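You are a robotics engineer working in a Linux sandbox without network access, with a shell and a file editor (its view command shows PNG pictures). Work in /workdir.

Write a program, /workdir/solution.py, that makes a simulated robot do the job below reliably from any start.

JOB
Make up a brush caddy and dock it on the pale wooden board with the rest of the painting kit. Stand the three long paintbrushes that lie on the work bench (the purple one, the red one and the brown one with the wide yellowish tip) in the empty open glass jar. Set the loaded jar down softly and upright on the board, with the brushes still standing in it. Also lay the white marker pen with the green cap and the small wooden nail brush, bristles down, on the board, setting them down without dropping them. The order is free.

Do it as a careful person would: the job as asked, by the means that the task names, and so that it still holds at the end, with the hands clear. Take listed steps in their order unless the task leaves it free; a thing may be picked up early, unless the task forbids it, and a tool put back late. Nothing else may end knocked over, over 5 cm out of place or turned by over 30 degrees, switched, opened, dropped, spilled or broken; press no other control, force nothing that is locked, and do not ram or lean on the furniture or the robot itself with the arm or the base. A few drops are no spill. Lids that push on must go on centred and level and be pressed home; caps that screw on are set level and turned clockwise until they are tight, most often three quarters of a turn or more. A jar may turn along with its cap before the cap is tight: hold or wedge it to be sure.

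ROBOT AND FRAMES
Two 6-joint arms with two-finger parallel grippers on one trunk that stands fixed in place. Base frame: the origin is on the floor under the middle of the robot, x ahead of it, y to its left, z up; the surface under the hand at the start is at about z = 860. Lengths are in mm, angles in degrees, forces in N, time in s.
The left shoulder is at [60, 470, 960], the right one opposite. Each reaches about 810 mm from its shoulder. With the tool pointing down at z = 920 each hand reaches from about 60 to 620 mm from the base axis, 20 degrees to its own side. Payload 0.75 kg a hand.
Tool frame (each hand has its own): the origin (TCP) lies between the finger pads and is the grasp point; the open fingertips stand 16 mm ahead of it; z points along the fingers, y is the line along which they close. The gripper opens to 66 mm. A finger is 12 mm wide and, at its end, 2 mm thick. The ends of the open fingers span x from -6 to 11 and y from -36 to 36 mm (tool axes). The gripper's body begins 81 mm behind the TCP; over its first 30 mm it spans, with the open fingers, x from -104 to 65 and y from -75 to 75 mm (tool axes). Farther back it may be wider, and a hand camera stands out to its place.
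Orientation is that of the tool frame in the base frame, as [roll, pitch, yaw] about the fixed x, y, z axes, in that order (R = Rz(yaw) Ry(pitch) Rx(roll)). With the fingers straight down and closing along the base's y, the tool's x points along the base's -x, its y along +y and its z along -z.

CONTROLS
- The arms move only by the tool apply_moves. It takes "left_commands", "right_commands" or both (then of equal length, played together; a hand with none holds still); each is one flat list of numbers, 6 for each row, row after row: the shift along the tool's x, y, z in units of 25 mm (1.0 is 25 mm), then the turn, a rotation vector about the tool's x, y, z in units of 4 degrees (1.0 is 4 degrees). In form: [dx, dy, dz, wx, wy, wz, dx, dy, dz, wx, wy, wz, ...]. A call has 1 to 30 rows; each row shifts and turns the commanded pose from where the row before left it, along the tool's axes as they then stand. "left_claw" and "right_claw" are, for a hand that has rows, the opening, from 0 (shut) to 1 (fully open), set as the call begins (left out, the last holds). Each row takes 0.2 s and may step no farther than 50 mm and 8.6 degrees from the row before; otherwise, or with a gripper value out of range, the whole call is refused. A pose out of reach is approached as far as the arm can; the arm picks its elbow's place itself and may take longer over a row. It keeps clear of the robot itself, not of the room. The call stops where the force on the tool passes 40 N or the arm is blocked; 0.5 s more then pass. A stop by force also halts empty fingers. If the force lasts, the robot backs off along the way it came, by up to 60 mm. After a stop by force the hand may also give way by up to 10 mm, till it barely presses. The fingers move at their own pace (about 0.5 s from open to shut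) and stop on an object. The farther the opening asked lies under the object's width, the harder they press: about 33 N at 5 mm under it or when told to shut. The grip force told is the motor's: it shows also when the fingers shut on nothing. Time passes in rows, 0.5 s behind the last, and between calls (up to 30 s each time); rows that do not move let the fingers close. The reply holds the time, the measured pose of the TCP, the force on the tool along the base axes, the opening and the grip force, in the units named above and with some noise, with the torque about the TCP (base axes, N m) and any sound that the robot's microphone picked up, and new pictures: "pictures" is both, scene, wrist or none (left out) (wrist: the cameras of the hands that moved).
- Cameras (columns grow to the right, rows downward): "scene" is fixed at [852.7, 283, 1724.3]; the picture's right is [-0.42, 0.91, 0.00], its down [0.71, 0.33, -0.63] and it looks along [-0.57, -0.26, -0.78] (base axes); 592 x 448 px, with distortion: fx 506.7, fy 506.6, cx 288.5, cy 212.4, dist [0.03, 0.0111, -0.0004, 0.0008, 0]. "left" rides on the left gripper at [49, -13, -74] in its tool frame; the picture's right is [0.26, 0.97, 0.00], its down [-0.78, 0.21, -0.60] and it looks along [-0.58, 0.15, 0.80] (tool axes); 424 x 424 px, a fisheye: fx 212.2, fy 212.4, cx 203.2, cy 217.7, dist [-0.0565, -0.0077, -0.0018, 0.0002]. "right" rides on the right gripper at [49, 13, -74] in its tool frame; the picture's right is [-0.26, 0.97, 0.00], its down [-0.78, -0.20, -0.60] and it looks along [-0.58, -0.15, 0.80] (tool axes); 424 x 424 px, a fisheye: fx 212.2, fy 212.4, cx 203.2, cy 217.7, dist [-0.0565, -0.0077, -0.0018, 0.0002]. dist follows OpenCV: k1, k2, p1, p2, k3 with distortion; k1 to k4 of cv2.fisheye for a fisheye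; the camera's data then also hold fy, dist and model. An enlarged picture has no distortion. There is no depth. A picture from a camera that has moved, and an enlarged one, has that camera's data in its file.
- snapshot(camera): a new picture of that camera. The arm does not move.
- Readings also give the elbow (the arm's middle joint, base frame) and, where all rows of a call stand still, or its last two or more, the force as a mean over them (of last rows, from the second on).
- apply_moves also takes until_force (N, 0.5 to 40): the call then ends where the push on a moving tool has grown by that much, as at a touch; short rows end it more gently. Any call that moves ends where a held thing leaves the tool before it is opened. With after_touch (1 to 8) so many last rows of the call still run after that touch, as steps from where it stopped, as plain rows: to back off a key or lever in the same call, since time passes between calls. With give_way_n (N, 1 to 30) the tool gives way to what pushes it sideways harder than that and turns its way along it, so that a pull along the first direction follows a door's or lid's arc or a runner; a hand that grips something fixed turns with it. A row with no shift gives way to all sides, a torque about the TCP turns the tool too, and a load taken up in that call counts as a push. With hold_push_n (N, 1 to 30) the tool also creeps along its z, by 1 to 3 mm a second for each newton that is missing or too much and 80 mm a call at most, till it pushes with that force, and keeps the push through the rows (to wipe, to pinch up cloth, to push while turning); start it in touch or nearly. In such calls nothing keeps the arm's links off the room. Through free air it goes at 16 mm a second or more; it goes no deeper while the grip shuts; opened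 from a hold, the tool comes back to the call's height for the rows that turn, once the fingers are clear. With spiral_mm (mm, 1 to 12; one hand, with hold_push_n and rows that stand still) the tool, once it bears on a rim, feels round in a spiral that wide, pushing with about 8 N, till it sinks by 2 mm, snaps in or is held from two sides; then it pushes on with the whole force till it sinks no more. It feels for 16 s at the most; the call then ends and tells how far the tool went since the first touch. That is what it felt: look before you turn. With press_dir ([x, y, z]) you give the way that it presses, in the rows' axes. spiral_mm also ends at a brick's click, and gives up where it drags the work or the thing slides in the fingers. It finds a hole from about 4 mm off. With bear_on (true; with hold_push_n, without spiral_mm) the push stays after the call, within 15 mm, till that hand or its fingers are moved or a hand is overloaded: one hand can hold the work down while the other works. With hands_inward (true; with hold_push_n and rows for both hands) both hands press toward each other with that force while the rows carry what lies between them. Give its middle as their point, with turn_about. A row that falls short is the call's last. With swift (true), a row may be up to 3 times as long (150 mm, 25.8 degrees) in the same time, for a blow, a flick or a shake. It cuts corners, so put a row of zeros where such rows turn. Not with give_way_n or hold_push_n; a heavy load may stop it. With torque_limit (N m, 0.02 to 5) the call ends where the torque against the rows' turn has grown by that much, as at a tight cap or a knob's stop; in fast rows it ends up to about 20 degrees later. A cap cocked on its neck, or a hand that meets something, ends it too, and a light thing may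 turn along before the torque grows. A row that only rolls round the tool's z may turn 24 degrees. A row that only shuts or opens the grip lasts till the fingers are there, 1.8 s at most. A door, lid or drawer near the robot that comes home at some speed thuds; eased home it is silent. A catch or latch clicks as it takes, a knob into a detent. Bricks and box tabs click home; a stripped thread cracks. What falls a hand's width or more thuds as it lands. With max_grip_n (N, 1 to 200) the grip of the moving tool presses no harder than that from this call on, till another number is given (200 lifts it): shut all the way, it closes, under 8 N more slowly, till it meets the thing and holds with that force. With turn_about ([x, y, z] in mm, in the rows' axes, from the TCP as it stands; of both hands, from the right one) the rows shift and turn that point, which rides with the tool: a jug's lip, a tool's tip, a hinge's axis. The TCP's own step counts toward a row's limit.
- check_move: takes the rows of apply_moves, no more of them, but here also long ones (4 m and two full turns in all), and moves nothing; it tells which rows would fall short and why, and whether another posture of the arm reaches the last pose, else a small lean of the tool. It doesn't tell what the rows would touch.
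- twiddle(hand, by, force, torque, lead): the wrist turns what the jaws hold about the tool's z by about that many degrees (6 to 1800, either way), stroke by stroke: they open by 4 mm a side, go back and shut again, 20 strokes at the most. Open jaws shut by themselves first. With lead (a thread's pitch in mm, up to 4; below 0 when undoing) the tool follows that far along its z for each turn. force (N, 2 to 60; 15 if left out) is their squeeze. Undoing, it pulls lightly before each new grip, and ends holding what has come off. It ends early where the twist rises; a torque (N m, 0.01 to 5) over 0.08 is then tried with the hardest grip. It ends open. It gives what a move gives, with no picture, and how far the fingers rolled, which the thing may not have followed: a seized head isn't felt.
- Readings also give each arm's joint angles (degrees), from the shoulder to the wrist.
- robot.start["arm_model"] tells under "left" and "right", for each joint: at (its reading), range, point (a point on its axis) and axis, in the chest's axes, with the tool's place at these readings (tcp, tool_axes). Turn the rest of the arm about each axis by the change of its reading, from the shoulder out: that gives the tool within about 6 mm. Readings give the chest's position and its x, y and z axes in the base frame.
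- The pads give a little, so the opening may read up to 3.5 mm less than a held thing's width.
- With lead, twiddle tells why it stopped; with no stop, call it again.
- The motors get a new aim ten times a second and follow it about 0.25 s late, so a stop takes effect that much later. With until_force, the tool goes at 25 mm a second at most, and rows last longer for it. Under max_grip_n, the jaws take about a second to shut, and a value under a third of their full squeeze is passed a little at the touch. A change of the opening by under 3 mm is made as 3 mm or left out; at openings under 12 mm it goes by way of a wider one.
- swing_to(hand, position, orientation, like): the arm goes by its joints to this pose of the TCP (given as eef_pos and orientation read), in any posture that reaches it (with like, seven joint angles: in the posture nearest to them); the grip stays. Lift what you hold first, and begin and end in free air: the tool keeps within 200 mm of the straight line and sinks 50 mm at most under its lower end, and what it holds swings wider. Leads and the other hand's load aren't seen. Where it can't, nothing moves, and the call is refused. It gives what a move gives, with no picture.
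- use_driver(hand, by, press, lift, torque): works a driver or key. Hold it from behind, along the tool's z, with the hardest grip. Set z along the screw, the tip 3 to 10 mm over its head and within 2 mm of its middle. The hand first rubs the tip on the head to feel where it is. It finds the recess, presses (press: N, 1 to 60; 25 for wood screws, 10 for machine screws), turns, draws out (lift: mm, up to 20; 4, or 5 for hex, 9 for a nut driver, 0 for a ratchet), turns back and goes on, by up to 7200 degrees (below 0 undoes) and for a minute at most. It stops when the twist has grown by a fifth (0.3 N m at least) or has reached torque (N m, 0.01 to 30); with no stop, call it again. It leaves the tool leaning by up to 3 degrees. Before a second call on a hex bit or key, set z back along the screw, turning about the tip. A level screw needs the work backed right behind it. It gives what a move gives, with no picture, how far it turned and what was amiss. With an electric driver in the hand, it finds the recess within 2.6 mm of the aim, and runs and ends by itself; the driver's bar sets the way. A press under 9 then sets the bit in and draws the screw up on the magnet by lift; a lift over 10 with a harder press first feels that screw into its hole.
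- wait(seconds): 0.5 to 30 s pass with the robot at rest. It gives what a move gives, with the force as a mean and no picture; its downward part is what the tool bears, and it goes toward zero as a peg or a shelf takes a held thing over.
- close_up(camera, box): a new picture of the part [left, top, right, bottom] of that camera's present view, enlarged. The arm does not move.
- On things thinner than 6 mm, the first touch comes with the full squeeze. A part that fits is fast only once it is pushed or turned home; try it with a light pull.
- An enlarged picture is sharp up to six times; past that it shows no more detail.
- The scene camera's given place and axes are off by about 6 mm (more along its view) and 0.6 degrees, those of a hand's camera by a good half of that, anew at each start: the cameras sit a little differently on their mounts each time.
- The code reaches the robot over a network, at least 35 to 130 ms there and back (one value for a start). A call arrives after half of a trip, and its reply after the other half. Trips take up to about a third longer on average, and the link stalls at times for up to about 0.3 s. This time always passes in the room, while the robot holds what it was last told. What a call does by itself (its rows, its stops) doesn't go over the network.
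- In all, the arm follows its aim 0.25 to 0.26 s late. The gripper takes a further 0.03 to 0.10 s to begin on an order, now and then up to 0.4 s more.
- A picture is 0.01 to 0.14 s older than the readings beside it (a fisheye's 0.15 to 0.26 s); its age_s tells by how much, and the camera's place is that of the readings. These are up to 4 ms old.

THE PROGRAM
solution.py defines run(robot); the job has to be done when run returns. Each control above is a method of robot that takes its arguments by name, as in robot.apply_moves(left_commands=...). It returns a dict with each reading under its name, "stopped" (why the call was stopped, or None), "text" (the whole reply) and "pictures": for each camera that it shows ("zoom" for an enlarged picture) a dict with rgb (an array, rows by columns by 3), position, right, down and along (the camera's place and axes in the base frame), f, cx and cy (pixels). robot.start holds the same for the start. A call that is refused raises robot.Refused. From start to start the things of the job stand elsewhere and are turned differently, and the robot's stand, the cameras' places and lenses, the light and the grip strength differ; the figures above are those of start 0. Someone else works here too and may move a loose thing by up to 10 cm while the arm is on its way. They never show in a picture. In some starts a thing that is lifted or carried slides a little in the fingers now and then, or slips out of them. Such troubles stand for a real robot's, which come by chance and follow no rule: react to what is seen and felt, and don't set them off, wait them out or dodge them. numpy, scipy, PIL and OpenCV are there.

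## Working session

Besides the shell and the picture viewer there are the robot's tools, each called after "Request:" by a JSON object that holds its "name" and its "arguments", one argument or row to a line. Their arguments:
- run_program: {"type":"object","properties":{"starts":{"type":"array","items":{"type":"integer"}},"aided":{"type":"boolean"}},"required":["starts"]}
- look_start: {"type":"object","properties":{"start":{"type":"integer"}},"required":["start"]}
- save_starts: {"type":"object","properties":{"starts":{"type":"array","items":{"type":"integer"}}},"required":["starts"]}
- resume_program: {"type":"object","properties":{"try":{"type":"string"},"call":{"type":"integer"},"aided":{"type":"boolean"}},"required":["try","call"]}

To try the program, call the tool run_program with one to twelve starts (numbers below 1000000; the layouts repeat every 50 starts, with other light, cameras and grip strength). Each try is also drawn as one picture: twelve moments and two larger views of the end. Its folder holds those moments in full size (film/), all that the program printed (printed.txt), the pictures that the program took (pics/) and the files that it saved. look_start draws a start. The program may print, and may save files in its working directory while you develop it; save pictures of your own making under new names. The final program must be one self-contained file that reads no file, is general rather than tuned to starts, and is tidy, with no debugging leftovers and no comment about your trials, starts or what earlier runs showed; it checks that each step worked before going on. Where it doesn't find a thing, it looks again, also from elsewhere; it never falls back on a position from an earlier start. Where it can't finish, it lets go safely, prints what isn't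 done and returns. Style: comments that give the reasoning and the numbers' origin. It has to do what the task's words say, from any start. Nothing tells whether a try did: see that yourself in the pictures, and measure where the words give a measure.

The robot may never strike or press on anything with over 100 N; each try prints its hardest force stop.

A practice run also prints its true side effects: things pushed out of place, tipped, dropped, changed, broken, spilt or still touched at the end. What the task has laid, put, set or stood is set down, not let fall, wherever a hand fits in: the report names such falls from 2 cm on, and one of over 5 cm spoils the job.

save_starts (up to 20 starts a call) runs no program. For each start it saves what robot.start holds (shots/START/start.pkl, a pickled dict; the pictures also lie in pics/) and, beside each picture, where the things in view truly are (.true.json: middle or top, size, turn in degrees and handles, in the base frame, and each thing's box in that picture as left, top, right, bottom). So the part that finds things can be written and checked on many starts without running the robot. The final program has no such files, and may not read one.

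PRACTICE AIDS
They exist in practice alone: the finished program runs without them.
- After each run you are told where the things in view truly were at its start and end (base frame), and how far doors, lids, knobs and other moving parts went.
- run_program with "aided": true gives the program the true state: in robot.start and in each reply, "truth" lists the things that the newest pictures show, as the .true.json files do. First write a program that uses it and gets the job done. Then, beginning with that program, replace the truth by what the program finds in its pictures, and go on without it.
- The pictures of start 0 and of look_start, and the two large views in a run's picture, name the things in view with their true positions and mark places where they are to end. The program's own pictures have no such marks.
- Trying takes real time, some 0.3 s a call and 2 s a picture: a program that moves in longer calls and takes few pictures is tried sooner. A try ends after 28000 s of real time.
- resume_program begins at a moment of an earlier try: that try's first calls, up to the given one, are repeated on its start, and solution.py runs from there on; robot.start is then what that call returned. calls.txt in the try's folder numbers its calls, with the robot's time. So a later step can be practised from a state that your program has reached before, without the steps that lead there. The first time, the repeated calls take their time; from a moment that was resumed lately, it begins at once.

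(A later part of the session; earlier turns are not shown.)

```bash
cd /workdir; cat dev/dbg2.py dev/common.py dev/ed.py dev/logsheet.py dev/overlay.py /tmp/v3.py /tmp/v6.py /tmp/v7.py /tmp/u1.py; ls runs | tail -20
```

```text
# ======================= DEV LOGGER =======================
import pickle,time,traceback,builtins
np.set_printoptions(precision=1,suppress=True,linewidth=220)
TN={'purple brush':'purple flat brush','red brush':'red flat brush','brown brush':'wide bristle brush','marker':'marker pen','nail brush':'nail brush','board':'birch painting panel','jar':'open empty jar'}
LOG=[]; TAG=['']; TRUE={}; JOB=[]; TRACE=[]; NOTES=[]
def print(*a):
    s=' '.join(map(str,a)); TRACE.append(s)
    if s.startswith(('Looking','Not in','   STOP','   SOUND')): NOTES.append('%d %s'%(len(LOG)-1,s.strip().replace('Looking again: ','')[:70]))
def _truth(r):
    for t in r.get('truth') or []:
        o=TRUE.get(t['name']); TRUE[t['name']]=t
        if o and 'centre' in t and 'centre' in o:
            d=np.array(t['centre'])-o['centre']; held=[TN[a.held.name] for a in JOB[0].arms.values() if a.held] if JOB else []
            if 'open empty jar' in held: held+=[TN[b] for b in BRUSHES]
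            if t['name'] not in held and (np.linalg.norm(d)>4 or abs(wrap(t.get('yaw',0)-o.get('yaw',0)))>8):
                print('   ~%d'%(len(LOG)-1),t['name'],'by',d,'to',t['centre'],'yaw',o.get('yaw'),t.get('yaw'),'tilt',t.get('tilt'))
                if np.linalg.norm(d)>25 or t['name'] not in [TN[b] for b in BRUSHES] and np.linalg.norm(d)>8: NOTES.append('~%d %s %s'%(len(LOG)-1,t['name'][:10],d.astype(int)))
        if t['name']=='open empty jar' and t['tilt']>6 and not(o and o['tilt']>6): NOTES.append('%d jar tilt %d'%(len(LOG)-1,t['tilt']))
class Logged:
    def __init__(s,robot): s._r=robot; s.start=robot.start; s.Refused=robot.Refused; LOG.append(('start',robot.start)); _truth(robot.start)
    def __getattr__(s,n):
        f=getattr(s._r,n)
        def g(**k):
            r=f(**k); r['call']=(n,k); LOG.append((TAG[-1],r)); _truth(r)
            if r.get('stopped'): print('   STOP %d'%(len(LOG)-1),r['stopped'])
            snd=[l for l in r.get('text','').split('\n') if 'sound' in l.lower() or 'hear' in l.lower()]
            if snd: print('   SOUND %d'%(len(LOG)-1),snd)
            return r
        return g
def _err(f):
    t=TRUE.get(TN[f.name])
    if not t: return ''
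    return 'err %s %.0f'%((f.p-t['centre'])[:2],0 if f.name=='jar' else wrap(f.yaw-t['yaw'],180 if f.name in('board','nail brush') else 360))
def _t(n):
    t=TRUE.get(TN[n]); return t and (t['centre'],t['yaw'],t['tilt'],t.get('foot_top_z'))
def _fmt(v):
    if isinstance(v,Grasp): return '<%s %s az%d t%d r%d>'%(v.side,v.name,v.azimuth,v.tilt,v.roll)
    if isinstance(v,Sighting): return '<%s %s y%.0f s%.2f %s>'%(v.name,v.p,v.yaw,v.score,_err(v))
    if isinstance(v,tuple): return ' '.join(map(_fmt,v))
    if isinstance(v,(float,np.floating)): return '%.2f'%v
    if isinstance(v,list) and v and isinstance(v[0],Sighting): return _fmt(v[0])
    if isinstance(v,(Arm,View,Job,Scene,Planner,dict,list)) or getattr(v,'ndim',0)==2: return ''
    return str(v)
def _wrap(owner,name,pre=False,post=True,only=None,extra=None):
    f=owner.get(name) if isinstance(owner,dict) else getattr(owner,name,None)
    if f is None: return
    def g(*a,**k):
        top=TAG[-1]; show=only is None or top in only
        if pre and show: print('%d'%len(LOG),name,_fmt(a))
        TAG.append(name if pre else top)
        try: r=f(*a,**k)
        finally: TAG.pop()
        if post and show: print('  %d'%(len(LOG)-1),name,'->',_fmt(r),extra(a,r) if extra else '')
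        return r
    if isinstance(owner,dict): owner[name]=g
    else: setattr(owner,name,g)
_G=globals()
def _touch(a,r):
    arm=a[0]; s='z %.1f gap %.1f F %s'%(arm.p[2],arm.gap,arm.reply[arm.side+'_force'])
    if arm.held and TRUE:
        t=_t(arm.held.name); s+=' '+str(t)
        if min(abs(t[3][0]-860),abs(t[3][0]-878))>2.5: NOTES.append('%d touch %s foot %d'%(len(LOG)-1,arm.held.name,t[3][0]))
    return s
def _inset(n):
    b=TRUE[TN['board']]; t=TRUE[TN[n]]
    return Sighting('board',b['centre'],b['yaw']).inset(Sighting(n,t['centre'],t['yaw']).ring(0))
def _apart(n,m):
    a,b=(Sighting(k,at_height(TRUE[TN[k]]['centre'],0),TRUE[TN[k]]['yaw']) for k in(n,m))
    return Solid([a.body()]).clearance(b.ring(9))
def _over(a,r):
    if not TRUE: return ''
    arm=a[1]; b=TRUE[TN[arm.held.name]]; h=heading(b['yaw']); c=abs(np.cos(np.radians(b['yaw']-bearing(arm.R[:,2]))))
    lean=np.radians(min(abs(90-b['tilt'])/max(c,0.3),12)); tip=np.array(b['centre'])+THINGS[arm.held.name]['outline'].min(0)[0]*(h*np.sin(lean)+UP*np.cos(lean))
    d=tip-TRUE[TN['jar']]['centre']-UP*43
    if np.hypot(*d[:2])>15 or abs(d[2]-WAY_IN[0][0]+JAR_HEIGHT)>7: NOTES.append('%d tip at %s'%(len(LOG)-1,d.round()))
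    return 'true tip rel rim %s'%d
for _n in('calibrate','search','pick','pick_jar','bring_to_board','stand_in_jar','lower_into_jar','set_down'): _wrap(Job,_n,True,False)
_wrap(Scene,'survey',True,False); _wrap(Scene,'inspect'); _wrap(Scene,'board_in_place'); _wrap(_G,'fit_held',extra=lambda a,r:_fmt(a[1])+str(_t(r.name)))
_wrap(_G,'scan',only=['pick']); _wrap(_G,'fit_rim',only=['pick_jar','stand_in_jar','bring_to_board']); _wrap(_G,'fit_tip'); _wrap(_G,'fit_fingers'); _wrap(_G,'fit_board'); _wrap(_G,'fit_jar')
_wrap(Planner,'roomiest'); _wrap(Planner,'standing',only=['stand_in_jar']); _wrap(Planner,'cost_after_docking'); _wrap(Planner,'gauging_spot'); _wrap(Job,'gauge'); _wrap(Job,'aim_at_jar',extra=_over)
_wrap(Arm,'touch_down',extra=_touch); _wrap(Scene,'hidden',extra=lambda a,r:a[2].name)
_wrap(Job,'lift',extra=lambda a,r:'gap %.1f'%a[1].gap)
_wrap(Job,'lower_into_jar',extra=lambda a,r:TRUE and str([_t(n) for n in BRUSHES+['jar'] if _t(n)[0][2]>890]))
_i=Job.__init__
def _init(s,r): _i(s,r); JOB.append(s)
Job.__init__=_init
_run=run
def run(robot):
    t0=time.process_time()
    try: _run(Logged(robot))
    except Exception: builtins.print(traceback.format_exc()[-900:]); print(traceback.format_exc())
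    finally:
        end='calls %d cpu %.0f'%(len(LOG),time.process_time()-t0); print('END',end)
        if TRUE:
            for n in TN: print('   ',n,_t(n))
            j=np.array(_t('jar')[0]); bad=[n for n in BRUSHES if np.hypot(*(_t(n)[0]-j)[:2])>45 or abs(_t(n)[3][0]-882)>9 or _t(n)[3][1]<1030]
            bad+=[n for n in LAYOUT if abs(_t(n)[3][0]-878)>2 or _inset(n)<-8 or n!='marker' and _t(n)[2]>5]
            end=('BAD %s '%bad if bad else 'OK ')+end+' inset %s apart %s'%([int(_inset(n)) for n in LAYOUT],[int(_apart(*p)) for p in(('marker','nail brush'),('marker','jar'),('nail brush','jar'))])
        builtins.print(end,'|','; '.join(NOTES[:9]))
        open('trace.txt','w').write('\n'.join(TRACE))
        for _,r in LOG:
            for p in (r.get('pictures') or {}).values(): p['rgb']=cv2.imencode('.jpg',np.ascontiguousarray(p['rgb'][:,:,::-1]),[cv2.IMWRITE_JPEG_QUALITY,97,cv2.IMWRITE_JPEG_SAMPLING_FACTOR,cv2.IMWRITE_JPEG_SAMPLING_FACTOR_444])[1]
        pickle.dump(LOG,open('log.pkl','wb'))
import pickle,json,time,sys,glob
exec(''.join(open(f).read() for f in sorted(glob.glob('/workdir/dev/p[0-6]_*.py'))))
np.set_printoptions(precision=2,suppress=True,linewidth=200)
TN={'purple brush':'purple flat brush','red brush':'red flat brush','brown brush':'wide bristle brush','marker':'marker pen','nail brush':'nail brush','board':'birch painting panel','jar':'open empty jar'}
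def load(s): return pickle.load(open(f'/workdir/shots/{s}/start.pkl','rb'))
def true(s,cam='scene'): return {t['name']:t for t in json.load(open(f'/workdir/shots/{s}/pics/000_{cam}.true.json'))['things']}
def rundir(n):
    a,_,b=str(n).partition('.'); return glob.glob('/workdir/runs/%03d_start%s'%(int(a),b or '*'))[0]
def log(n):
    L=pickle.load(open(rundir(n)+'/log.pkl','rb'))
    for _,r in L:
        for p in (r.get('pictures') or {}).values():
            if p['rgb'].ndim<3: p['rgb']=cv2.imdecode(p['rgb'],1)[:,:,::-1].copy()
    return L
def sub(f,a,b,n=1):
    f='/workdir/dev/'+f; s=open(f).read(); assert s.count(a)>=1,(f,a); open(f,'w').write(s.replace(a,b) if n==0 else s.replace(a,b,n))
def between(f,a,b,new):
    f='/workdir/dev/'+f; s=open(f).read(); i=s.index(a); j=s.index(b,i) if b else len(s); open(f,'w').write(s[:i]+new+s[j:])
exec(open('/workdir/dev/common.py').read())
# logsheet.py cols run:idx[,idx..] ...
cols=int(sys.argv[1]); ims=[]
for a in sys.argv[2:]:
    run,ix=a.split(':'); L=log(run)
    for i in ix.split(','):
      for k in ([int(i)] if i.lstrip('-').isdigit() else [k for k,(t,r) in enumerate(L) if t==i]):
        t,r=L[k]
        for c,p in (r.get('pictures') or {}).items():
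            im=p['rgb'][:,:,::-1].copy(); im=cv2.resize(im,(int(im.shape[1]*424/im.shape[0]),424),interpolation=cv2.INTER_AREA)
            cv2.putText(im,f'{run} {k} {t}',(3,15),0,0.55,(0,255,255),1); ims.append(im)
w=max(i.shape[1] for i in ims); ims=[np.pad(i,((0,0),(0,w-i.shape[1]),(0,0))) for i in ims]
while len(ims)%cols: ims.append(ims[0]*0)
cv2.imwrite('/workdir/view/a.png',np.vstack([np.hstack(ims[i:i+cols]) for i in range(0,len(ims),cols)]))
exec(open('/workdir/dev/common.py').read())
import re
# overlay.py cols run:idx,idx : draws the sighting printed for that call on its wrist picture
cols=int(sys.argv[1]); ims=[]
for a in sys.argv[2:]:
    run,ix=a.split(':'); L=log(run); d=rundir(run)
    import os
    txt=open(d+('/trace.txt' if os.path.exists(d+'/trace.txt') else '/printed.txt')).read()
    for i in map(int,ix.split(',')):
        for c,p in L[i][1]['pictures'].items():
            im=cv2.resize(p['rgb'][:,:,::-1].copy(),None,fx=1.3,fy=1.3); v=View(p)
            for m in re.finditer(r'^ +%d \w+ -> <([a-z ]+) \[(.*?)\] y(\S+) s(\S+)'%i,txt,re.M):
                s=Sighting(m.group(1),np.array(m.group(2).split(),float),float(m.group(3)))
                for q in v.project(s.ring(THINGS[s.name]['level'])): cv2.circle(im,tuple(int(x) for x in q*1.3),1,(0,255,0),-1)
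                cv2.putText(im,f'{run} {i} {m.group(4)}',(3,15),0,0.55,(0,255,255),1)
            ims.append(im)
w=max(i.shape[1] for i in ims); h=max(i.shape[0] for i in ims); ims=[np.pad(i,((0,h-i.shape[0]),(0,w-i.shape[1]),(0,0))) for i in ims]
while len(ims)%cols: ims.append(ims[0]*0)
cv2.imwrite('/workdir/view/a.png',np.vstack([np.hstack(ims[i:i+cols]) for i in range(0,len(ims),cols)]))
exec(open('/workdir/dev/common.py').read())
def show(run,a,b,name=None):
    L=log(run)
    for i in range(a,b+1):
        t,r=L[i]; n,k=r['call']
        if n!='apply_moves': continue
        side='left' if 'left_commands' in k else 'right'
        rows=np.array(k[side+'_commands']).reshape(-1,6)
        T={x['name']:x for x in r.get('truth') or []}; b=T.get(TN.get(name))
        print(i,t,side,len(rows),'hp' if 'hold_push_n' in k else '',r[side+'_eef_pos'],np.round(r[side+'_orientation']),np.round(r[side+'_force']),r[side+'_finger_gap'],(r['stopped'] or '')[:16],b and (b['centre'],b['yaw'],b['tilt']))
if __name__=='__main__': show(sys.argv[1],int(sys.argv[2]),int(sys.argv[3]),sys.argv[4] if len(sys.argv)>4 else None)
exec(open('/workdir/dev/common.py').read())
def armat(r,side):
    class Rb: start=r
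    return Arm(Rb,side)
def sheet(ims,cols):
    while len(ims)%cols: ims.append(ims[0]*0)
    cv2.imwrite('/workdir/view/a.png',np.vstack([np.hstack(ims[i:i+cols]) for i in range(0,len(ims),cols)]))
def lastjar(L,i,n='jar'):
    for k in range(i,0,-1):
        T={x['name']:x for x in L[k][1].get('truth') or []}
        if TN[n] in T: return T[TN[n]]
if __name__=='__main__':
  ims=[]
  for s,ix in ((1,(565,567)),(6,(223,227,312,339)),(10,(164,168)),(11,(159,161)),(2,(102,104,427)),(17,(124,127,214))):
    L=log('14.%d'%s)
    for i in ix:
        r=L[i][1]; side=list(r['pictures'])[0]; arm=armat(r,side); v=arm.view(); t=lastjar(L,i)
        jar=Sighting('jar',at_height(t['centre'],t['foot_top_z'][0])); t0=time.time()
        f=fit_jar(v,jar,22); ah=unit(at_height(arm.R[:,2],0)); d=f.p-jar.p
        print(s,i,side,'ahead %.1f lat %.1f z %.1f'%(d@ah,d@np.cross(UP,ah),d[2]),'score %.2f'%f.score,'%.2fs'%(time.time()-t0))
        im=r['pictures'][side]['rgb'][:,:,::-1].copy()
        for b in jar_bodies(f.p):
            for q in v.project(b): cv2.circle(im,tuple(int(round(x)) for x in q),1,(0,255,0),-1)
        im=cv2.resize(im[20:280,80:340],None,fx=1.5,fy=1.5); cv2.putText(im,f'{s} {i} {f.score:.2f}',(3,15),0,0.55,(0,255,255),1); ims.append(im)
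  sheet(ims,4)
exec(open('/tmp/v6.py').read().split("if __name__")[0])
ims=[]
for s,ix in ((1,(567,)),(6,(227,)),(10,(168,)),(11,(161,)),(2,(104,)),(17,(124,127,214))):
    L=log('14.%d'%s)
    for i in ix:
        r=L[i][1]; side=list(r['pictures'])[0]; arm=armat(r,side); v=arm.view(); t=lastjar(L,i)
        jar=Sighting('jar',at_height(t['centre'],t['foot_top_z'][0]))
        f=fit_jar(v,jar,22); ahead=unit(at_height(jar.p-v.position,0)); ax=np.column_stack([np.cross(UP,ahead),UP,ahead])
        P=View.grid(f.p+UP*32,(50,66),0.25,ax); c,seen=v.sample(P)
        im=np.clip(c*200,0,255).astype(np.uint8)[:,:,::-1].copy()
        sh=Sheet(v,f.p+UP*32,100,0.25,ax); b=sh.draw(*jar_bodies(f.p))[400-264:400+265,400-200:400+201]
        e=(cv2.dilate(b,np.ones((3,3)))>b)&((np.indices(b.shape).sum(0)//6)%2==0); im[e]=(0,255,0)
        ims.append(im[::-1].copy())
sheet(ims,4)
# offline planning test with true places
exec(open('/workdir/dev/common.py').read())
class R: pass
def fake(s):
    r=R(); r.start=load(s); j=Job(r); T=true(s)
    for n in THINGS:
        t=T[TN[n]]; j.scene.seen[n]=Sighting(n,at_height(t['centre'],860),0 if n=='jar' else t['yaw'])
    sc=j.scene; v=sc.unblocked(sc.overview)
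    sc.clutter=clutter(sc.apart_from(v,None).without([t.body(20) for t in sc.seen.values()]))
    return j
if __name__=='__main__':
  for s in range(int(sys.argv[1]),int(sys.argv[2])):
    j=fake(s); t0=time.time(); sp=j.planner.layout([]); out=[]
    for n in ['marker','nail brush',*BRUSHES,'jar']:
        c,g=j.planner.best_grasp(n,sp.get(n))
        if g is None: out.append(n[:3]+' NONE'); continue
        if n in BRUSHES: az=j.planner.standing(g)[1]; j.scene.standing[n]=az; x='az%d'%az; del j.scene.seen[n]
        else: h,spot=j.planner.setting(g,sp[n])[1]; x='r%d'%h.roll if n!='jar' else 'a%d+%d'%(g.azimuth-180,spot.yaw); j.scene.seen[n]=spot
        out.append('%s %4.1f %s t%d r%d %s'%(n[:3],c,g.side[0],g.tilt,g.roll,x))
    print(s,*['%-27s'%o for o in out],len(j.scene.clutter),'%.0fs'%(time.time()-t0),flush=True)
011_start1
011_start10
011_start11
011_start12
011_start2
011_start3
011_start4
011_start5
011_start6
011_start7
011_start8
011_start9
012_start1
013_start1
014_start1
014_start10
014_start11
014_start17
014_start2
014_start6
```

```bash
cd /workdir; for s in 17; do echo "=== $s"; cut -c1-230 runs/014_start$s/trace.txt | head -190; done
```

```text
=== 17
1 calibrate 
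  5 fit_fingers -> [-2.8  7.7  0. ] 0.91 
  9 fit_fingers -> [1.4 4.2 0. ] 0.85 
11 survey 
  12 inspect -> <board [348.5  11.  860. ] y90 s0.73 err [-3.5 -7. ] 0> 
  13 inspect -> <jar [564.2 140.6 860. ] y0 s0.74 err [-0.8 -5.4] 0> 
  14 inspect -> <nail brush [ 372.5 -335.5  860. ] y35 s0.84 err [-2.5 -9.5] 0> 
  15 inspect -> <marker [307.5 313.5 860. ] y102 s0.68 err [ 0.5 -8.5] -1> 
  16 inspect -> <purple brush [467.5 351.5 860. ] y276 s1.01 err [ 3.5 -4.5] 0> 
  17 inspect -> <red brush [419. 181. 860.] y183 s1.07 err [ 0. -4.] -1> 
  18 inspect -> <brown brush [507.5 -90.5 860. ] y265 s1.09 err [ 0.5 -4.5] 0> 
19 pick   <left marker az0 t0 r0>
  19 scan -> <marker [307.5 325.5 860. ] y104 s0.58 err [0.5 3.5] 1> 
  20 scan -> <marker [306.5 323.5 860. ] y102 s0.53 err [-0.5  1.5] -1> 
  23 touch_down -> True z 876.2 gap 41.9 F [1.7, -0.5, 10.4]
  25 lift -> None gap 15.5
26 bring_to_board   <left marker az0 t0 r0> <marker [306.5 323.5 860. ] y102 s0.53 err [0.5 1.5] 0> 
  25 roomiest -> 12.60 <marker [303.1   7.  878. ] y90 s0.00 err [  -2.9 -315. ] -12> 
  30 board_in_place -> True 
  31 fit_held -> <marker [298.   -2.  903.7] y88 s0.78 err [-2. -8.] -1> <marker [302.    6.8 903.7] y90 s0.00 err [2.  0.8] 1>([300.0, 6.0, 913.0], 89.0, 1, [904.0, 922.0])
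32 set_down   <left marker az0 t0 r0> <marker [303.1   7.  878. ] y90 s0.00 err [3.1 1. ] 1> [-4.  -8.8  0. ]
  35 touch_down -> True z 893.7 gap 15.5 F [2.3, -3.6, 9.1] ([306.0, 15.0, 887.0], 90.0, 1, [877.0, 897.0])
39 survey 
  40 inspect -> <marker [303.1   0.  878. ] y90 s0.50 err [ -3.9 -14. ] 1> 
41 pick   <right nail brush az180 t0 r0>
  41 scan -> <nail brush [ 374.5 -318.5  860. ] y38 s0.94 err [-0.5  7.5] 3> 
  42 scan -> <nail brush [ 373.5 -320.5  860. ] y36 s0.92 err [-1.5  5.5] 1> 
  46 lift -> None gap 34.9
47 bring_to_board   <right nail brush az180 t0 r0> <nail brush [ 373.5 -320.5  860. ] y36 s0.92 err [-0.5  4.5] 1> 
  46 roomiest -> 10.76 <nail brush [363.3 -27.6 878. ] y-49 s0.00 err [-10.7 297.4] -84> 
  51 board_in_place -> True 
  52 fit_held -> <nail brush [363.  -40.7 903.9] y-55 s0.41 err [-4.  -8.7] -3> <nail brush [363.8 -27.9 903.9] y-49 s0.00 err [-3.2  4.1] 3>([367.0, -32.0, 922.0], 128.0, 5, [901.0, 943.0])
53 set_down   <right nail brush az180 t0 r0> <nail brush [363.3 -27.6 878. ] y-49 s0.00 err [-3.7  4.4] 3> [0. 0. 0.]
  57 touch_down -> True z 908.5 gap 34.9 F [5.6, 7.2, 11.9] ([366.0, -32.0, 895.0], 129.0, 0, [878.0, 912.0])
61 survey 
  62 inspect -> <nail brush [364.3 -38.6 878. ] y-50 s0.69 err [-1.7 -6.6] 1> 
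63 pick   <left purple brush az180 t15 r0>
  63 scan -> <purple brush [465.5 364.5 860. ] y276 s0.82 err [1.5 8.5] 0> 
  64 scan -> <purple brush [464.5 363.5 860. ] y276 s0.83 err [0.5 7.5] 0> 
  67 touch_down -> True z 878.0 gap 33.5 F [-0.7, -1.8, 8.0]
  69 lift -> None gap 8.5
70 stand_in_jar   <left purple brush az180 t15 r0> <purple brush [464.5 363.5 860. ] y276 s0.83 err [1.5 6.5] 0>
  69 standing -> 0.00 0 
  70 gauging_spot -> [534.2 290.6 860. ] 
  76 touch_down -> True z 980.7 gap 8.5 F [1.4, -0.8, 7.1] ([544.0, 303.0, 962.0], -1.0, 80, [859.0, 1064.0])
  77 gauge -> 5.59 
  82 fit_rim -> <jar [564.2 140.6 860. ] y0 s0.73 err [-0.8 -5.4] 0> 
  82 fit_tip -> [-9.8  0.7  0. ] 1.00 
  85 fit_rim -> <jar [564.2 141.3 860. ] y0 s0.61 err [-0.8 -4.7] 0> 
  85 fit_tip -> [0.  0.7 0. ] 0.97 
  85 aim_at_jar ->  true tip rel rim [-2.9  0.4 13.6]
86 lower_into_jar   
  89 lower_into_jar -> None [([589.0, 144.0, 955.0], 2.0, 60, [863.0, 1046.0]), ([565.0, 146.0, 903.0], 93.0, 0, [860.0, 946.0])]
91 survey 
92 pick   <left red brush az180 t15 r0>
  92 scan -> <red brush [426. 188. 860.] y184 s0.86 err [7. 3.] 0> 
  93 scan -> <red brush [424. 189. 860.] y183 s0.86 err [5. 4.] -1> 
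  96 touch_down -> True z 876.9 gap 34.6 F [-1.9, 1.1, 9.0]
   ~97 red flat brush by [0. 5. 0.] to [419.0, 190.0, 865.0] yaw -176.0 -177.0 tilt 2
  98 lift -> None gap 8.3
99 stand_in_jar   <left red brush az180 t15 r0> <red brush [424. 189. 860.] y183 s0.86 err [ 6. -1.] 0>
  98 standing -> 0.00 0 
  99 gauging_spot -> [504.2 260.6 860. ] 
  104 touch_down -> True z 985.2 gap 8.3 F [-0.3, 0.6, 6.0] ([514.0, 273.0, 956.0], 0.0, 82, [859.0, 1053.0])
  105 gauge -> 1.09 
  111 fit_rim -> <jar [564.2 140.6 860. ] y0 s0.71 err [-0.8 -5.4] 0> 
  111 fit_tip -> [-5.6  0.7  0. ] 1.00 
  113 fit_rim -> <jar [564.2 141.3 860. ] y0 s0.59 err [-0.8 -4.7] 0> 
  113 fit_tip -> [-1.4 -1.4  0. ] 0.97 
  113 aim_at_jar ->  true tip rel rim [-2.5  8.5 15.9]
114 lower_into_jar   
   ~116 purple flat brush by [ 1. -4.  0.] to [590.0, 140.0, 955.0] yaw 2.0 -10.0 tilt 64
  117 lower_into_jar -> None [([588.0, 140.0, 954.0], -11.0, 65, [861.0, 1047.0]), ([585.0, 152.0, 950.0], -2.0, 60, [863.0, 1036.0]), ([565.0, 146.0, 903.0], 93.0, 0, [860.0, 946.0])]
119 survey 
120 pick_jar   <left jar az180 t-45 r0>
  125 fit_rim -> <jar [564.2 141.3 860. ] y0 s0.66 err [-0.8 -4.7] 0> 
  125 fit_fingers -> [0.7 3.5 0. ] 0.91 
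   ~129 purple flat brush by [ 1. -4.  1.] to [591.0, 135.0, 955.0] yaw -13.0 -13.0 tilt 65
   ~129 open empty jar by [ 2. -4.  0.] to [569.0, 142.0, 903.0] yaw 90.0 90.0 tilt 1
   ~129 red flat brush by [ 3. -4. -1.] to [590.0, 147.0, 949.0] yaw -4.0 -4.0 tilt 59
  131 lift -> None gap 55.3
132 bring_to_board   <left jar az180 t-45 r0> <jar [563.5 137.8 860. ] y0 s0.00 err [-4.5 -4.2] 0> 
  131 roomiest -> 15.86 <jar [366.5  52.  878. ] y90 s0.00 err [-201.5  -90. ] 0> 
  133 board_in_place -> True 
  134 fit_rim -> <jar [373.6  55.6 904.8] y0 s0.52 err [ 4.6 -1.4] 0> 
135 set_down   <left jar az180 t-45 r0> <jar [366.5  52.  878. ] y0 s0.00 err [-2.5 -5. ] 0> [6.3 2.1 0. ]
  138 touch_down -> True z 968.5 gap 55.3 F [-2.0, -1.1, 7.2] ([364.0, 52.0, 921.0], 90.0, 0, [878.0, 964.0])
142 survey 
  143 inspect -> <jar [363.7  46.4 878. ] y0 s0.67 err [-0.3 -5.6] 0> 
144 pick   <right brown brush az180 t15 r0>
  144 scan -> <brown brush [506.5 -75.5 860. ] y267 s0.89 err [-0.5 10.5] 2> 
  146 scan -> <brown brush [505.5 -80.5 860. ] y267 s0.88 err [-1.5  5.5] 2> 
  148 touch_down -> True z 879.2 gap 33.3 F [13.3, 9.2, 9.3]
  152 lift -> None gap 8.6
153 stand_in_jar   <right brown brush az180 t15 r0> <brown brush [505.5 -80.5 860. ] y267 s0.88 err [-3.5  6.5] 2>
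  152 standing -> 0.40 10 
  153 gauging_spot -> [ 393.7 -133.6  860. ] 
  161 touch_down -> True z 969.8 gap 8.6 F [1.6, -1.2, 9.3] ([408.0, -127.0, 959.0], -9.0, 85, [859.0, 1059.0])
  162 gauge -> 11.02 
  168 fit_rim -> <jar [364.4  46.4 878. ] y0 s0.64 err [ 0.4 -5.6] 0> 
  168 fit_tip -> [ 2.8 -0.7  0. ] 0.65 
  170 fit_rim -> <jar [364.4  46.4 878. ] y0 s0.51 err [ 0.4 -5.6] 0> 
  170 fit_tip -> [ 0.7 -1.4  0. ] 0.75 
  170 aim_at_jar ->  true tip rel rim [-1.3 -9.5 14. ]
171 lower_into_jar   
   ~172 purple flat brush by [2. 7. 1.] to [388.0, 51.0, 973.0] yaw -14.0 -7.0 tilt 63
   ~172 red flat brush by [-1.  6.  2.] to [383.0, 62.0, 969.0] yaw -6.0 0.0 tilt 61
  174 lower_into_jar -> None [([387.0, 53.0, 973.0], -3.0, 60, [881.0, 1064.0]), ([382.0, 63.0, 969.0], 3.0, 62, [881.0, 1057.0]), ([384.0, 43.0, 972.0], 3.0, 64, [880.0, 1064.0]), ([364.0, 52.0, 921.0], 90.0, 0, [878.0, 964.0])]
176 survey 
  177 inspect -> <brown brush [417.   17.5 860. ] y449 s0.81 err [ 33.  -25.5] 86> 
178 pick   <left brown brush az180 t25 r20>
   ~178 purple flat brush by [ 12. -21.   0.] to [399.0, 32.0, 973.0] yaw -3.0 -20.0 tilt 53
   ~178 open empty jar by [ 5. -8.  5.] to [369.0, 44.0, 926.0] yaw 90.0 89.0 tilt 12
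   ~178 red flat brush by [ 13. -20.   1.] to [395.0, 43.0, 970.0] yaw 3.0 -16.0 tilt 70
   ~178 wide bristle brush by [  9. -21.  -1.] to [393.0, 22.0, 971.0] yaw 3.0 -22.0 tilt 74
   ~179 purple flat brush by [30. -2. -8.] to [429.0, 30.0, 965.0] yaw -20.0 -10.0 tilt 61
   ~179 open empty jar by [15. -6.  3.] to [384.0, 38.0, 929.0] yaw 89.0 102.0 tilt 28
   ~179 red flat brush by [26. -5. -3.] to [421.0, 38.0, 967.0] yaw -16.0 -12.0 tilt 89
   ~179 wide bristle brush by [31. -2. -6.] to [424.0, 20.0, 965.0] yaw -22.0 -7.0 tilt 77
  179 scan -> <brown brush [395.   25.5 860. ] y450 s0.14 err [-29.    5.5] 97> 
Looking again: the brown brush is not where it was
   ~180 purple flat brush by [-45.  17.   8.] to [384.0, 47.0, 973.0] yaw -10.0 4.0 tilt 59
   ~180 open empty jar by [-24.   8.  -8.] to [360.0, 46.0, 921.0] yaw 102.0 102.0 tilt 0
   ~180 red flat brush by [-47.  18.   2.] to [374.0, 56.0, 969.0] yaw -12.0 12.0 tilt 63
   ~180 wide bristle brush by [-45.  15.   6.] to [379.0, 35.0, 971.0] yaw -7.0 -5.0 tilt 63
183 survey 
  184 inspect -> <jar [360.2  40.1 878. ] y0 s0.65 err [ 0.2 -5.9] 0> 
185 pick   <left brown brush az180 t25 r20>
   ~185 purple flat brush by [ -6. -18.   1.] to [377.0, 29.0, 974.0] yaw 4.0 -26.0 tilt 64
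   ~185 red flat brush by [  3. -20.  -1.] to [379.0, 39.0, 967.0] yaw 16.0 -25.0 tilt 99
   ~185 wide bristle brush by [-12. -10.   5.] to [367.0, 25.0, 976.0] yaw -5.0 -18.0 tilt 72
  186 scan -> <brown brush [426.   42.5 860. ] y449 s0.29 err [59.  17.5] 107> 
Looking again: the brown brush is not where it was
189 survey 
190 pick   <left brown brush az180 t25 r20>
  191 scan -> <brown brush [426.   37.5 860. ] y448 s0.30 err [59.  12.5] 107> 
Looking again: the brown brush is not where it was
   ~192 purple flat brush by [-25.  37.   0.] to [351.0, 66.0, 973.0] yaw -32.0 19.0 tilt 66
   ~192 open empty jar by [-32.  16.   0.] to [328.0, 62.0, 921.0] yaw 102.0 152.0 tilt 0
   ~192 red flat brush by [-35.  36.   0.] to [344.0, 74.0, 967.0] yaw -31.0 22.0 tilt 98
   ~192 wide bristle brush by [-18.  31.   0.] to [349.0, 56.0, 976.0] yaw -19.0 31.0 tilt 70
   ~192 marker pen by [-38.  -1. -52.] to [269.0, 13.0, 835.0] yaw 89.0 92.0 tilt 121
   ~193 marker pen by [-111.  -86. -780.] to [158.0, -73.0, 55.0] yaw 92.0 57.0 tilt 144
   SOUND 193 ['heard: thud']
195 survey 
  196 inspect -> <jar [339.9  64.6 878. ] y0 s0.54 err [12.9  2.6] 0> 
  197 inspect -> <marker [308.1  19.  878. ] y88 s0.09 err [150.1  92. ] 31> 
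  198 inspect -> <marker [417. -17. 860.] y272 s0.21 err [259.  56.] -145> 
  199 inspect -> <marker [416.5  -6.  860. ] y272 s0.19 err [258.5  67. ] -145> 
  200 inspect -> <marker [423.  59. 860.] y266 s0.16 err [265. 132.] -151> 
  200 hidden -> True marker
201 pick   <left brown brush az180 t15 r20>
   ~201 purple flat brush by [ -5. -20.   1.] to [346.0, 47.0, 974.0] yaw 19.0 -28.0 tilt 65
   ~201 red flat brush by [  4. -18.   0.] to [348.0, 57.0, 967.0] yaw 23.0 -28.0 tilt 81
   ~201 wide bristle brush by [-13. -12.   2.] to [336.0, 44.0, 977.0] yaw 32.0 -12.0 tilt 77
  202 scan -> <brown brush [426.   39.5 860. ] y451 s0.31 err [90.  -3.5] 103> 
Looking again: the brown brush is not where it was
205 survey 
206 pick   <left brown brush az180 t15 r20>
  207 scan -> <brown brush [426.   38.5 860. ] y451 s0.32 err [90.  -4.5] 104> 
Looking again: the brown brush is not where it was
210 survey 
211 pick_jar   <left jar az190 t-45 r0>
  215 fit_rim -> <jar [340.6  68.1 878. ] y0 s0.55 err [11.6  4.1] 0> 
  215 fit_fingers -> [0.7 4.2 0. ] 0.44 
Looking again: the fingers do not show beside the jar
218 survey 
219 pick_jar   <left jar az190 t-45 r0>
  223 fit_rim -> <jar [340.6  68.1 878. ] y0 s0.55 err [11.6  4.1] 0> 
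  223 fit_fingers -> [0.7 4.2 0. ] 0.45 
Looking again: the fingers do not show beside the jar
226 survey 
227 pick_jar   <left jar az190 t-45 r0>
  231 fit_rim -> <jar [340.6  68.1 878. ] y0 s0.55 err [11.6  4.1] 0> 
  231 fit_fingers -> [0.7 4.2 0. ] 0.44 
Looking again: the fingers do not show beside the jar
234 survey 
235 pick_jar   <left jar az190 t-45 r0>
  240 fit_rim -> <jar [340.6  68.1 878. ] y0 s0.55 err [11.6  4.1] 0> 
  240 fit_fingers -> [0.7 4.2 0. ] 0.46 
   ~245 purple flat brush by [9. 8. 0.] to [354.0, 55.0, 973.0] yaw -31.0 -20.0 tilt 65
   ~245 red flat brush by [5. 9. 0.] to [353.0, 65.0, 967.0] yaw -30.0 -17.0 tilt 70
   ~245 wide bristle brush by [10.  6. -2.] to [346.0, 49.0, 975.0] yaw -13.0 -7.0 tilt 73
   ~247 purple flat brush by [2. 9. 0.] to [356.0, 64.0, 973.0] yaw -20.0 -11.0 tilt 67
   ~247 red flat brush by [-1. 10.  1.] to [352.0, 75.0, 968.0] yaw -17.0 -6.0 tilt 81
   ~247 wide bristle brush by [ 4.  6. -2.] to [350.0, 55.0, 973.0] yaw -7.0 -3.0 tilt 70
  249 lift -> None gap 61.6
250 bring_to_board   <left jar az190 t-45 r0> <jar [339.9  63.9 878. ] y0 s0.00 err [ 6.9 -2.1] 0> 
  249 roomiest -> 15.86 <jar [366.5  52.  878. ] y90 s0.00 err [ 33.5 -14. ] 0> 
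  253 board_in_place -> False 
```

```bash
cd /workdir; for s in 2; do echo "=== $s"; cut -c1-200 runs/014_start$s/trace.txt | grep -v '~.*flat brush' | head -120; done; echo; tail -12 runs/014_start10/trace.txt | cut -c1-200
```

```text
=== 2
1 calibrate 
  5 fit_fingers -> [-2.1  8.4  0. ] 0.76 
  9 fit_fingers -> [-4.9 13.3  0. ] 0.83 
11 survey 
  12 inspect -> <board [281. -53. 860.] y77 s0.86 err [-2. -4.] 1> 
  13 inspect -> <jar [430. -35. 860.] y0 s0.76 err [ 0. -2.] 0> 
  14 inspect -> <nail brush [ 313. -339.  860.] y176 s0.90 err [ 2. -4.] 1> 
  15 inspect -> <marker [255.  81. 860.] y188 s0.78 err [-4. -6.] 0> 
  16 inspect -> <purple brush [388.5 166.5 860. ] y271 s1.04 err [-1.5 -3.5] 1> 
  17 inspect -> <red brush [311.  237.5 860. ] y108 s1.12 err [-3.  -2.5] 1> 
  18 inspect -> <brown brush [ 448.5 -183.   860. ] y91 s1.11 err [2.5 0. ] 1> 
19 pick   <right nail brush az0 t0 r0>
  19 scan -> <nail brush [ 310. -330.  860.] y176 s0.84 err [-1.  5.] 1> 
  20 scan -> <nail brush [ 307. -331.  860.] y176 s0.80 err [-4.  4.] 1> 
   ~23 nail brush by [0. 5. 0.] to [311.0, -330.0, 877.0] yaw 175.0 175.0 tilt 0
  24 lift -> None gap 35.0
25 bring_to_board   <right nail brush az0 t0 r0> <nail brush [ 307. -331.  860.] y176 s0.80 err [-4.  0.] 1> 
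  24 roomiest -> 10.49 <nail brush [288.7 -94.4 878. ] y-62 s0.00 err [-22.3 236.6] -57> 
  28 board_in_place -> True 
  29 fit_held -> <nail brush [286.8 -91.7 901.9] y-62 s0.41 err [-1.2 -3.7] 1> <nail brush [289.2 -94.1 901.9] y-62 s0.00 err [ 1.2 -6.1] 1>([288.0, -88.0, 918.0], -63.0, 2, [899.0, 937.0])
30 set_down   <right nail brush az0 t0 r0> <nail brush [288.7 -94.4 878. ] y-62 s0.00 err [ 0.7 -6.4] 1> [0. 0. 0.]
  33 touch_down -> True z 910.6 gap 35.0 F [2.1, 2.1, 8.9] ([287.0, -89.0, 895.0], -63.0, 0, [878.0, 912.0])
37 survey 
  38 inspect -> <nail brush [285.7 -93.4 878. ] y-63 s0.69 err [-1.3 -4.4] 0> 
39 pick   <left red brush az180 t15 r0>
  39 scan -> <red brush [312.  237.5 860. ] y107 s0.90 err [-2.  -2.5] 0> 
  40 scan -> <red brush [312.  241.5 860. ] y107 s0.88 err [-2.   1.5] 0> 
  43 touch_down -> True z 878.2 gap 33.9 F [0.7, -0.9, 4.7]
  46 lift -> None gap 8.1
47 stand_in_jar   <left red brush az180 t15 r0> <red brush [312.  241.5 860. ] y107 s0.88 err [-4.  -1.5] -1>
  46 standing -> 0.40 -10 
  47 gauging_spot -> [490.  85. 860.] 
  53 touch_down -> True z 984.7 gap 8.1 F [3.5, -3.6, 7.4] ([502.0, 78.0, 957.0], -9.0, 85, [860.0, 1054.0])
  54 gauge -> 1.59 
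  59 fit_rim -> <jar [430. -35. 860.] y0 s0.76 err [ 0. -2.] 0> 
  59 fit_tip -> [ 1.4 -3.5  0. ] 1.00 
  62 fit_rim -> <jar [430. -35. 860.] y0 s0.61 err [ 0. -2.] 0> 
  62 fit_tip -> [0.7 0.7 0. ] 0.99 
  62 aim_at_jar ->  true tip rel rim [-1.4  2.   8.4]
63 lower_into_jar   
  66 lower_into_jar -> None [([451.0, -35.0, 948.0], -7.0, 59, [862.0, 1034.0]), ([430.0, -33.0, 903.0], 177.0, 0, [860.0, 946.0])]
68 survey 
69 pick   <left purple brush az180 t10 r0>
  69 scan -> <purple brush [387.5 159.5 860. ] y269 s0.78 err [ -2.5 -10.5] -1> 
  70 scan -> <purple brush [386.5 154.5 860. ] y269 s0.76 err [ -3.5 -15.5] -1> 
  73 touch_down -> True z 875.9 gap 34.2 F [2.0, -2.3, 8.3]
  75 lift -> None gap 8.1
76 stand_in_jar   <left purple brush az180 t10 r0> <purple brush [386.5 154.5 860. ] y269 s0.76 err [ -1.5 -14.5] -1>
  75 standing -> 0.40 -10 
  76 gauging_spot -> [490.  85. 860.] 
  81 touch_down -> True z 992.8 gap 8.1 F [0.8, 0.5, 7.0] ([505.0, 78.0, 963.0], 13.0, 89, [860.0, 1066.0])
  82 gauge -> -7.42 
  87 fit_rim -> <jar [429.3 -35.  860. ] y0 s0.75 err [-0.7 -2. ] 0> 
  87 fit_tip -> [ 9.1 -7.   0. ] 1.00 
  89 fit_rim -> <jar [430. -35. 860.] y0 s0.59 err [ 0. -2.] 0> 
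  89 fit_tip -> [0.7 0.7 0. ] 0.98 
  89 aim_at_jar ->  true tip rel rim [-1.6 10.1 11.1]
90 lower_into_jar   
  93 lower_into_jar -> None [([453.0, -26.0, 956.0], -6.0, 62, [863.0, 1049.0]), ([451.0, -35.0, 948.0], -7.0, 59, [862.0, 1034.0]), ([430.0, -33.0, 903.0], 177.0, 0, [860.0, 946.0])]
95 survey 
  95 cost_after_docking -> 0.01 
96 pick_jar   <left jar az170 t-45 r0>
  103 fit_rim -> <jar [430. -35. 860.] y0 s0.74 err [ 0. -2.] 0> 
  103 fit_fingers -> [ 0.7 -2.1  0. ] 0.74 
  108 lift -> None gap 54.6
109 bring_to_board   <left jar az170 t-45 r0> <jar [429.3 -32.9 860. ] y0 s0.00 err [-0.7 -2.9] 0> 
  108 roomiest -> 12.27 <jar [310.6 -13.7 878. ] y77 s0.00 err [-119.4   16.3] 0> 
  111 board_in_place -> True 
  112 fit_rim -> <jar [310.8 -14.8 904.8] y0 s0.76 err [-2.2 -3.8] 0> 
113 set_down   <left jar az170 t-45 r0> <jar [310.6 -13.7 878. ] y0 s0.00 err [-2.4 -2.7] 0> [ 0.7 -2.8  0. ]
  116 touch_down -> True z 962.2 gap 54.6 F [-1.0, 0.9, 7.4] ([313.0, -11.0, 921.0], 175.0, 0, [878.0, 964.0])
121 survey 
  122 inspect -> <jar [312.7 -15.1 878. ] y0 s0.73 err [-0.3 -4.1] 0> 
123 pick   <right brown brush az180 t15 r0>
  123 scan -> <brown brush [ 442.5 -183.   860. ] y90 s0.84 err [-3.5  0. ] 0> 
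  124 scan -> <brown brush [ 441.5 -184.   860. ] y90 s0.88 err [-4.5 -1. ] 0> 
  127 touch_down -> True z 877.3 gap 33.9 F [5.6, 5.4, 10.1]
   ~128 wide bristle brush by [-5.  1.  1.] to [441.0, -182.0, 866.0] yaw 90.0 90.0 tilt 1
  130 lift -> None gap 9.0
131 stand_in_jar   <right brown brush az180 t15 r0> <brown brush [ 441.5 -184.   860. ] y90 s0.88 err [ 0.5 -1. ] 0>
  130 standing -> 0.00 0 
  131 gauging_spot -> [ 492.7 -255.1  860. ] 
  137 touch_down -> True z 982.0 gap 9.0 F [1.0, 1.3, 8.1] ([499.0, -245.0, 959.0], 5.0, 85, [860.0, 1059.0])
  138 gauge -> -1.18 
  143 fit_rim -> <jar [313.4 -15.1 878. ] y0 s0.71 err [ 0.4 -4.1] 0> 
  143 fit_tip -> [-1.4  2.1  0. ] 0.69 
  145 fit_rim -> <jar [312.7 -15.1 878. ] y0 s0.62 err [-0.3 -4.1] 0> 
  145 fit_tip -> [-4.2  1.4  0. ] 0.79 
  145 aim_at_jar ->  true tip rel rim [-2.9 -7.1 13.7]
146 lower_into_jar   
  149 lower_into_jar -> None [([337.0, -5.0, 974.0], -8.0, 61, [881.0, 1067.0]), ([334.0, -15.0, 967.0], -9.0, 59, [881.0, 1052.0]), ([332.0, -24.0, 972.0], -7.0, 63, [880.0, 1063.0]), ([313.0, -11.0,
151 survey 
  152 inspect -> <jar [312.7 -15.1 878. ] y0 s0.63 err [-0.3 -4.1] 0> 
  153 inspect -> <brown brush [347.  -58.5 860. ] y437 s0.72 err [ 15.  -34.5] 84> 
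154 pick   <left marker az180 t-10 r15>
  154 scan -> <marker [253.  77. 860.] y188 s0.59 err [ -6. -10.] 0> 
  155 scan -> <marker [255.  80. 860.] y188 s0.56 err [-4. -7.] 0> 
  158 touch_down -> True z 885.0 gap 41.4 F [0.6, -2.0, 8.7]
  160 touch_down -> True z 883.1 gap 27.4 F [3.8, -3.2, 7.0]
  162 lift -> None gap 15.4
163 bring_to_board   <left marker az180 t-10 r15> <marker [255.  80. 860.] y188 s0.56 err [-4. -5.] 0> 
  162 roomiest -> 10.74 <marker [233.8 -49.1 878. ] y77 s0.00 err [ -25.2 -134.1] -111> 
  166 board_in_place -> False 
170 survey 
  170 roomiest -> 10.74 <marker [233.8 -49.1 878. ] y77 s0.00 err [ -25.2 -133.1] -111> 
  174 board_in_place -> False 
178 survey 
  178 roomiest -> 10.74 <marker [233.8 -49.1 878. ] y77 s0.00 err [ -26.2 -134.1] -111> 
  182 board_in_place -> False 
186 survey 
190 set_down   <left marker az180 t-10 r15> <marker [255.  80. 860.] y188 s0.56 err [-3. -6.] 0>
  193 touch_down -> True z 883.0 gap 15.4 F [0.8, -2.3, 8.6] ([258.0, 82.0, 869.0], -172.0, 1, [860.0, 878.0])
Looking again: the marker cannot be brought to the board
197 survey 
198 pick   <left marker az180 t-10 r15>
  198 scan -> <marker [253.  73. 860.] y188 s0.59 err [-5. -9.] 0> 
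  199 scan -> <marker [254.  74. 860.] y188 s0.55 err [-4. -8.] 0> 
  201 touch_down -> True z 885.0 gap 41.4 F [-0.5, 0.7, 6.7]
  203 touch_down -> True z 883.3 gap 27.2 F [2.3, -3.0, 7.2]
  205 lift -> None gap 15.4

  183 touch_down -> True z 962.7 gap 54.2 F [-0.1, -2.6, 5.4] ([363.0, -44.0, 921.0], -166.0, 0, [878.0, 964.0])
188 survey 
  189 inspect -> <jar [360.9 -41.9 878. ] y0 s0.60 err [-2.1  2.1] 0> 
The caddy and the kit are on the board.
END calls 190 cpu 29
    purple brush ([360.0, -67.0, 976.0], -69.0, 68, [880.0, 1071.0])
    red brush ([371.0, -50.0, 972.0], -47.0, 67, [881.0, 1064.0])
    brown brush ([384.0, -50.0, 970.0], -7.0, 64, [879.0, 1061.0])
    marker ([291.0, -90.0, 887.0], 85.0, 18, [875.0, 898.0])
    nail brush ([353.0, -124.0, 895.0], -50.0, 0, [878.0, 912.0])
    board ([339.0, -88.0, 869.0], 88.0, 0, [860.0, 878.0])
    jar ([363.0, -44.0, 921.0], -166.0, 0, [878.0, 964.0])
```

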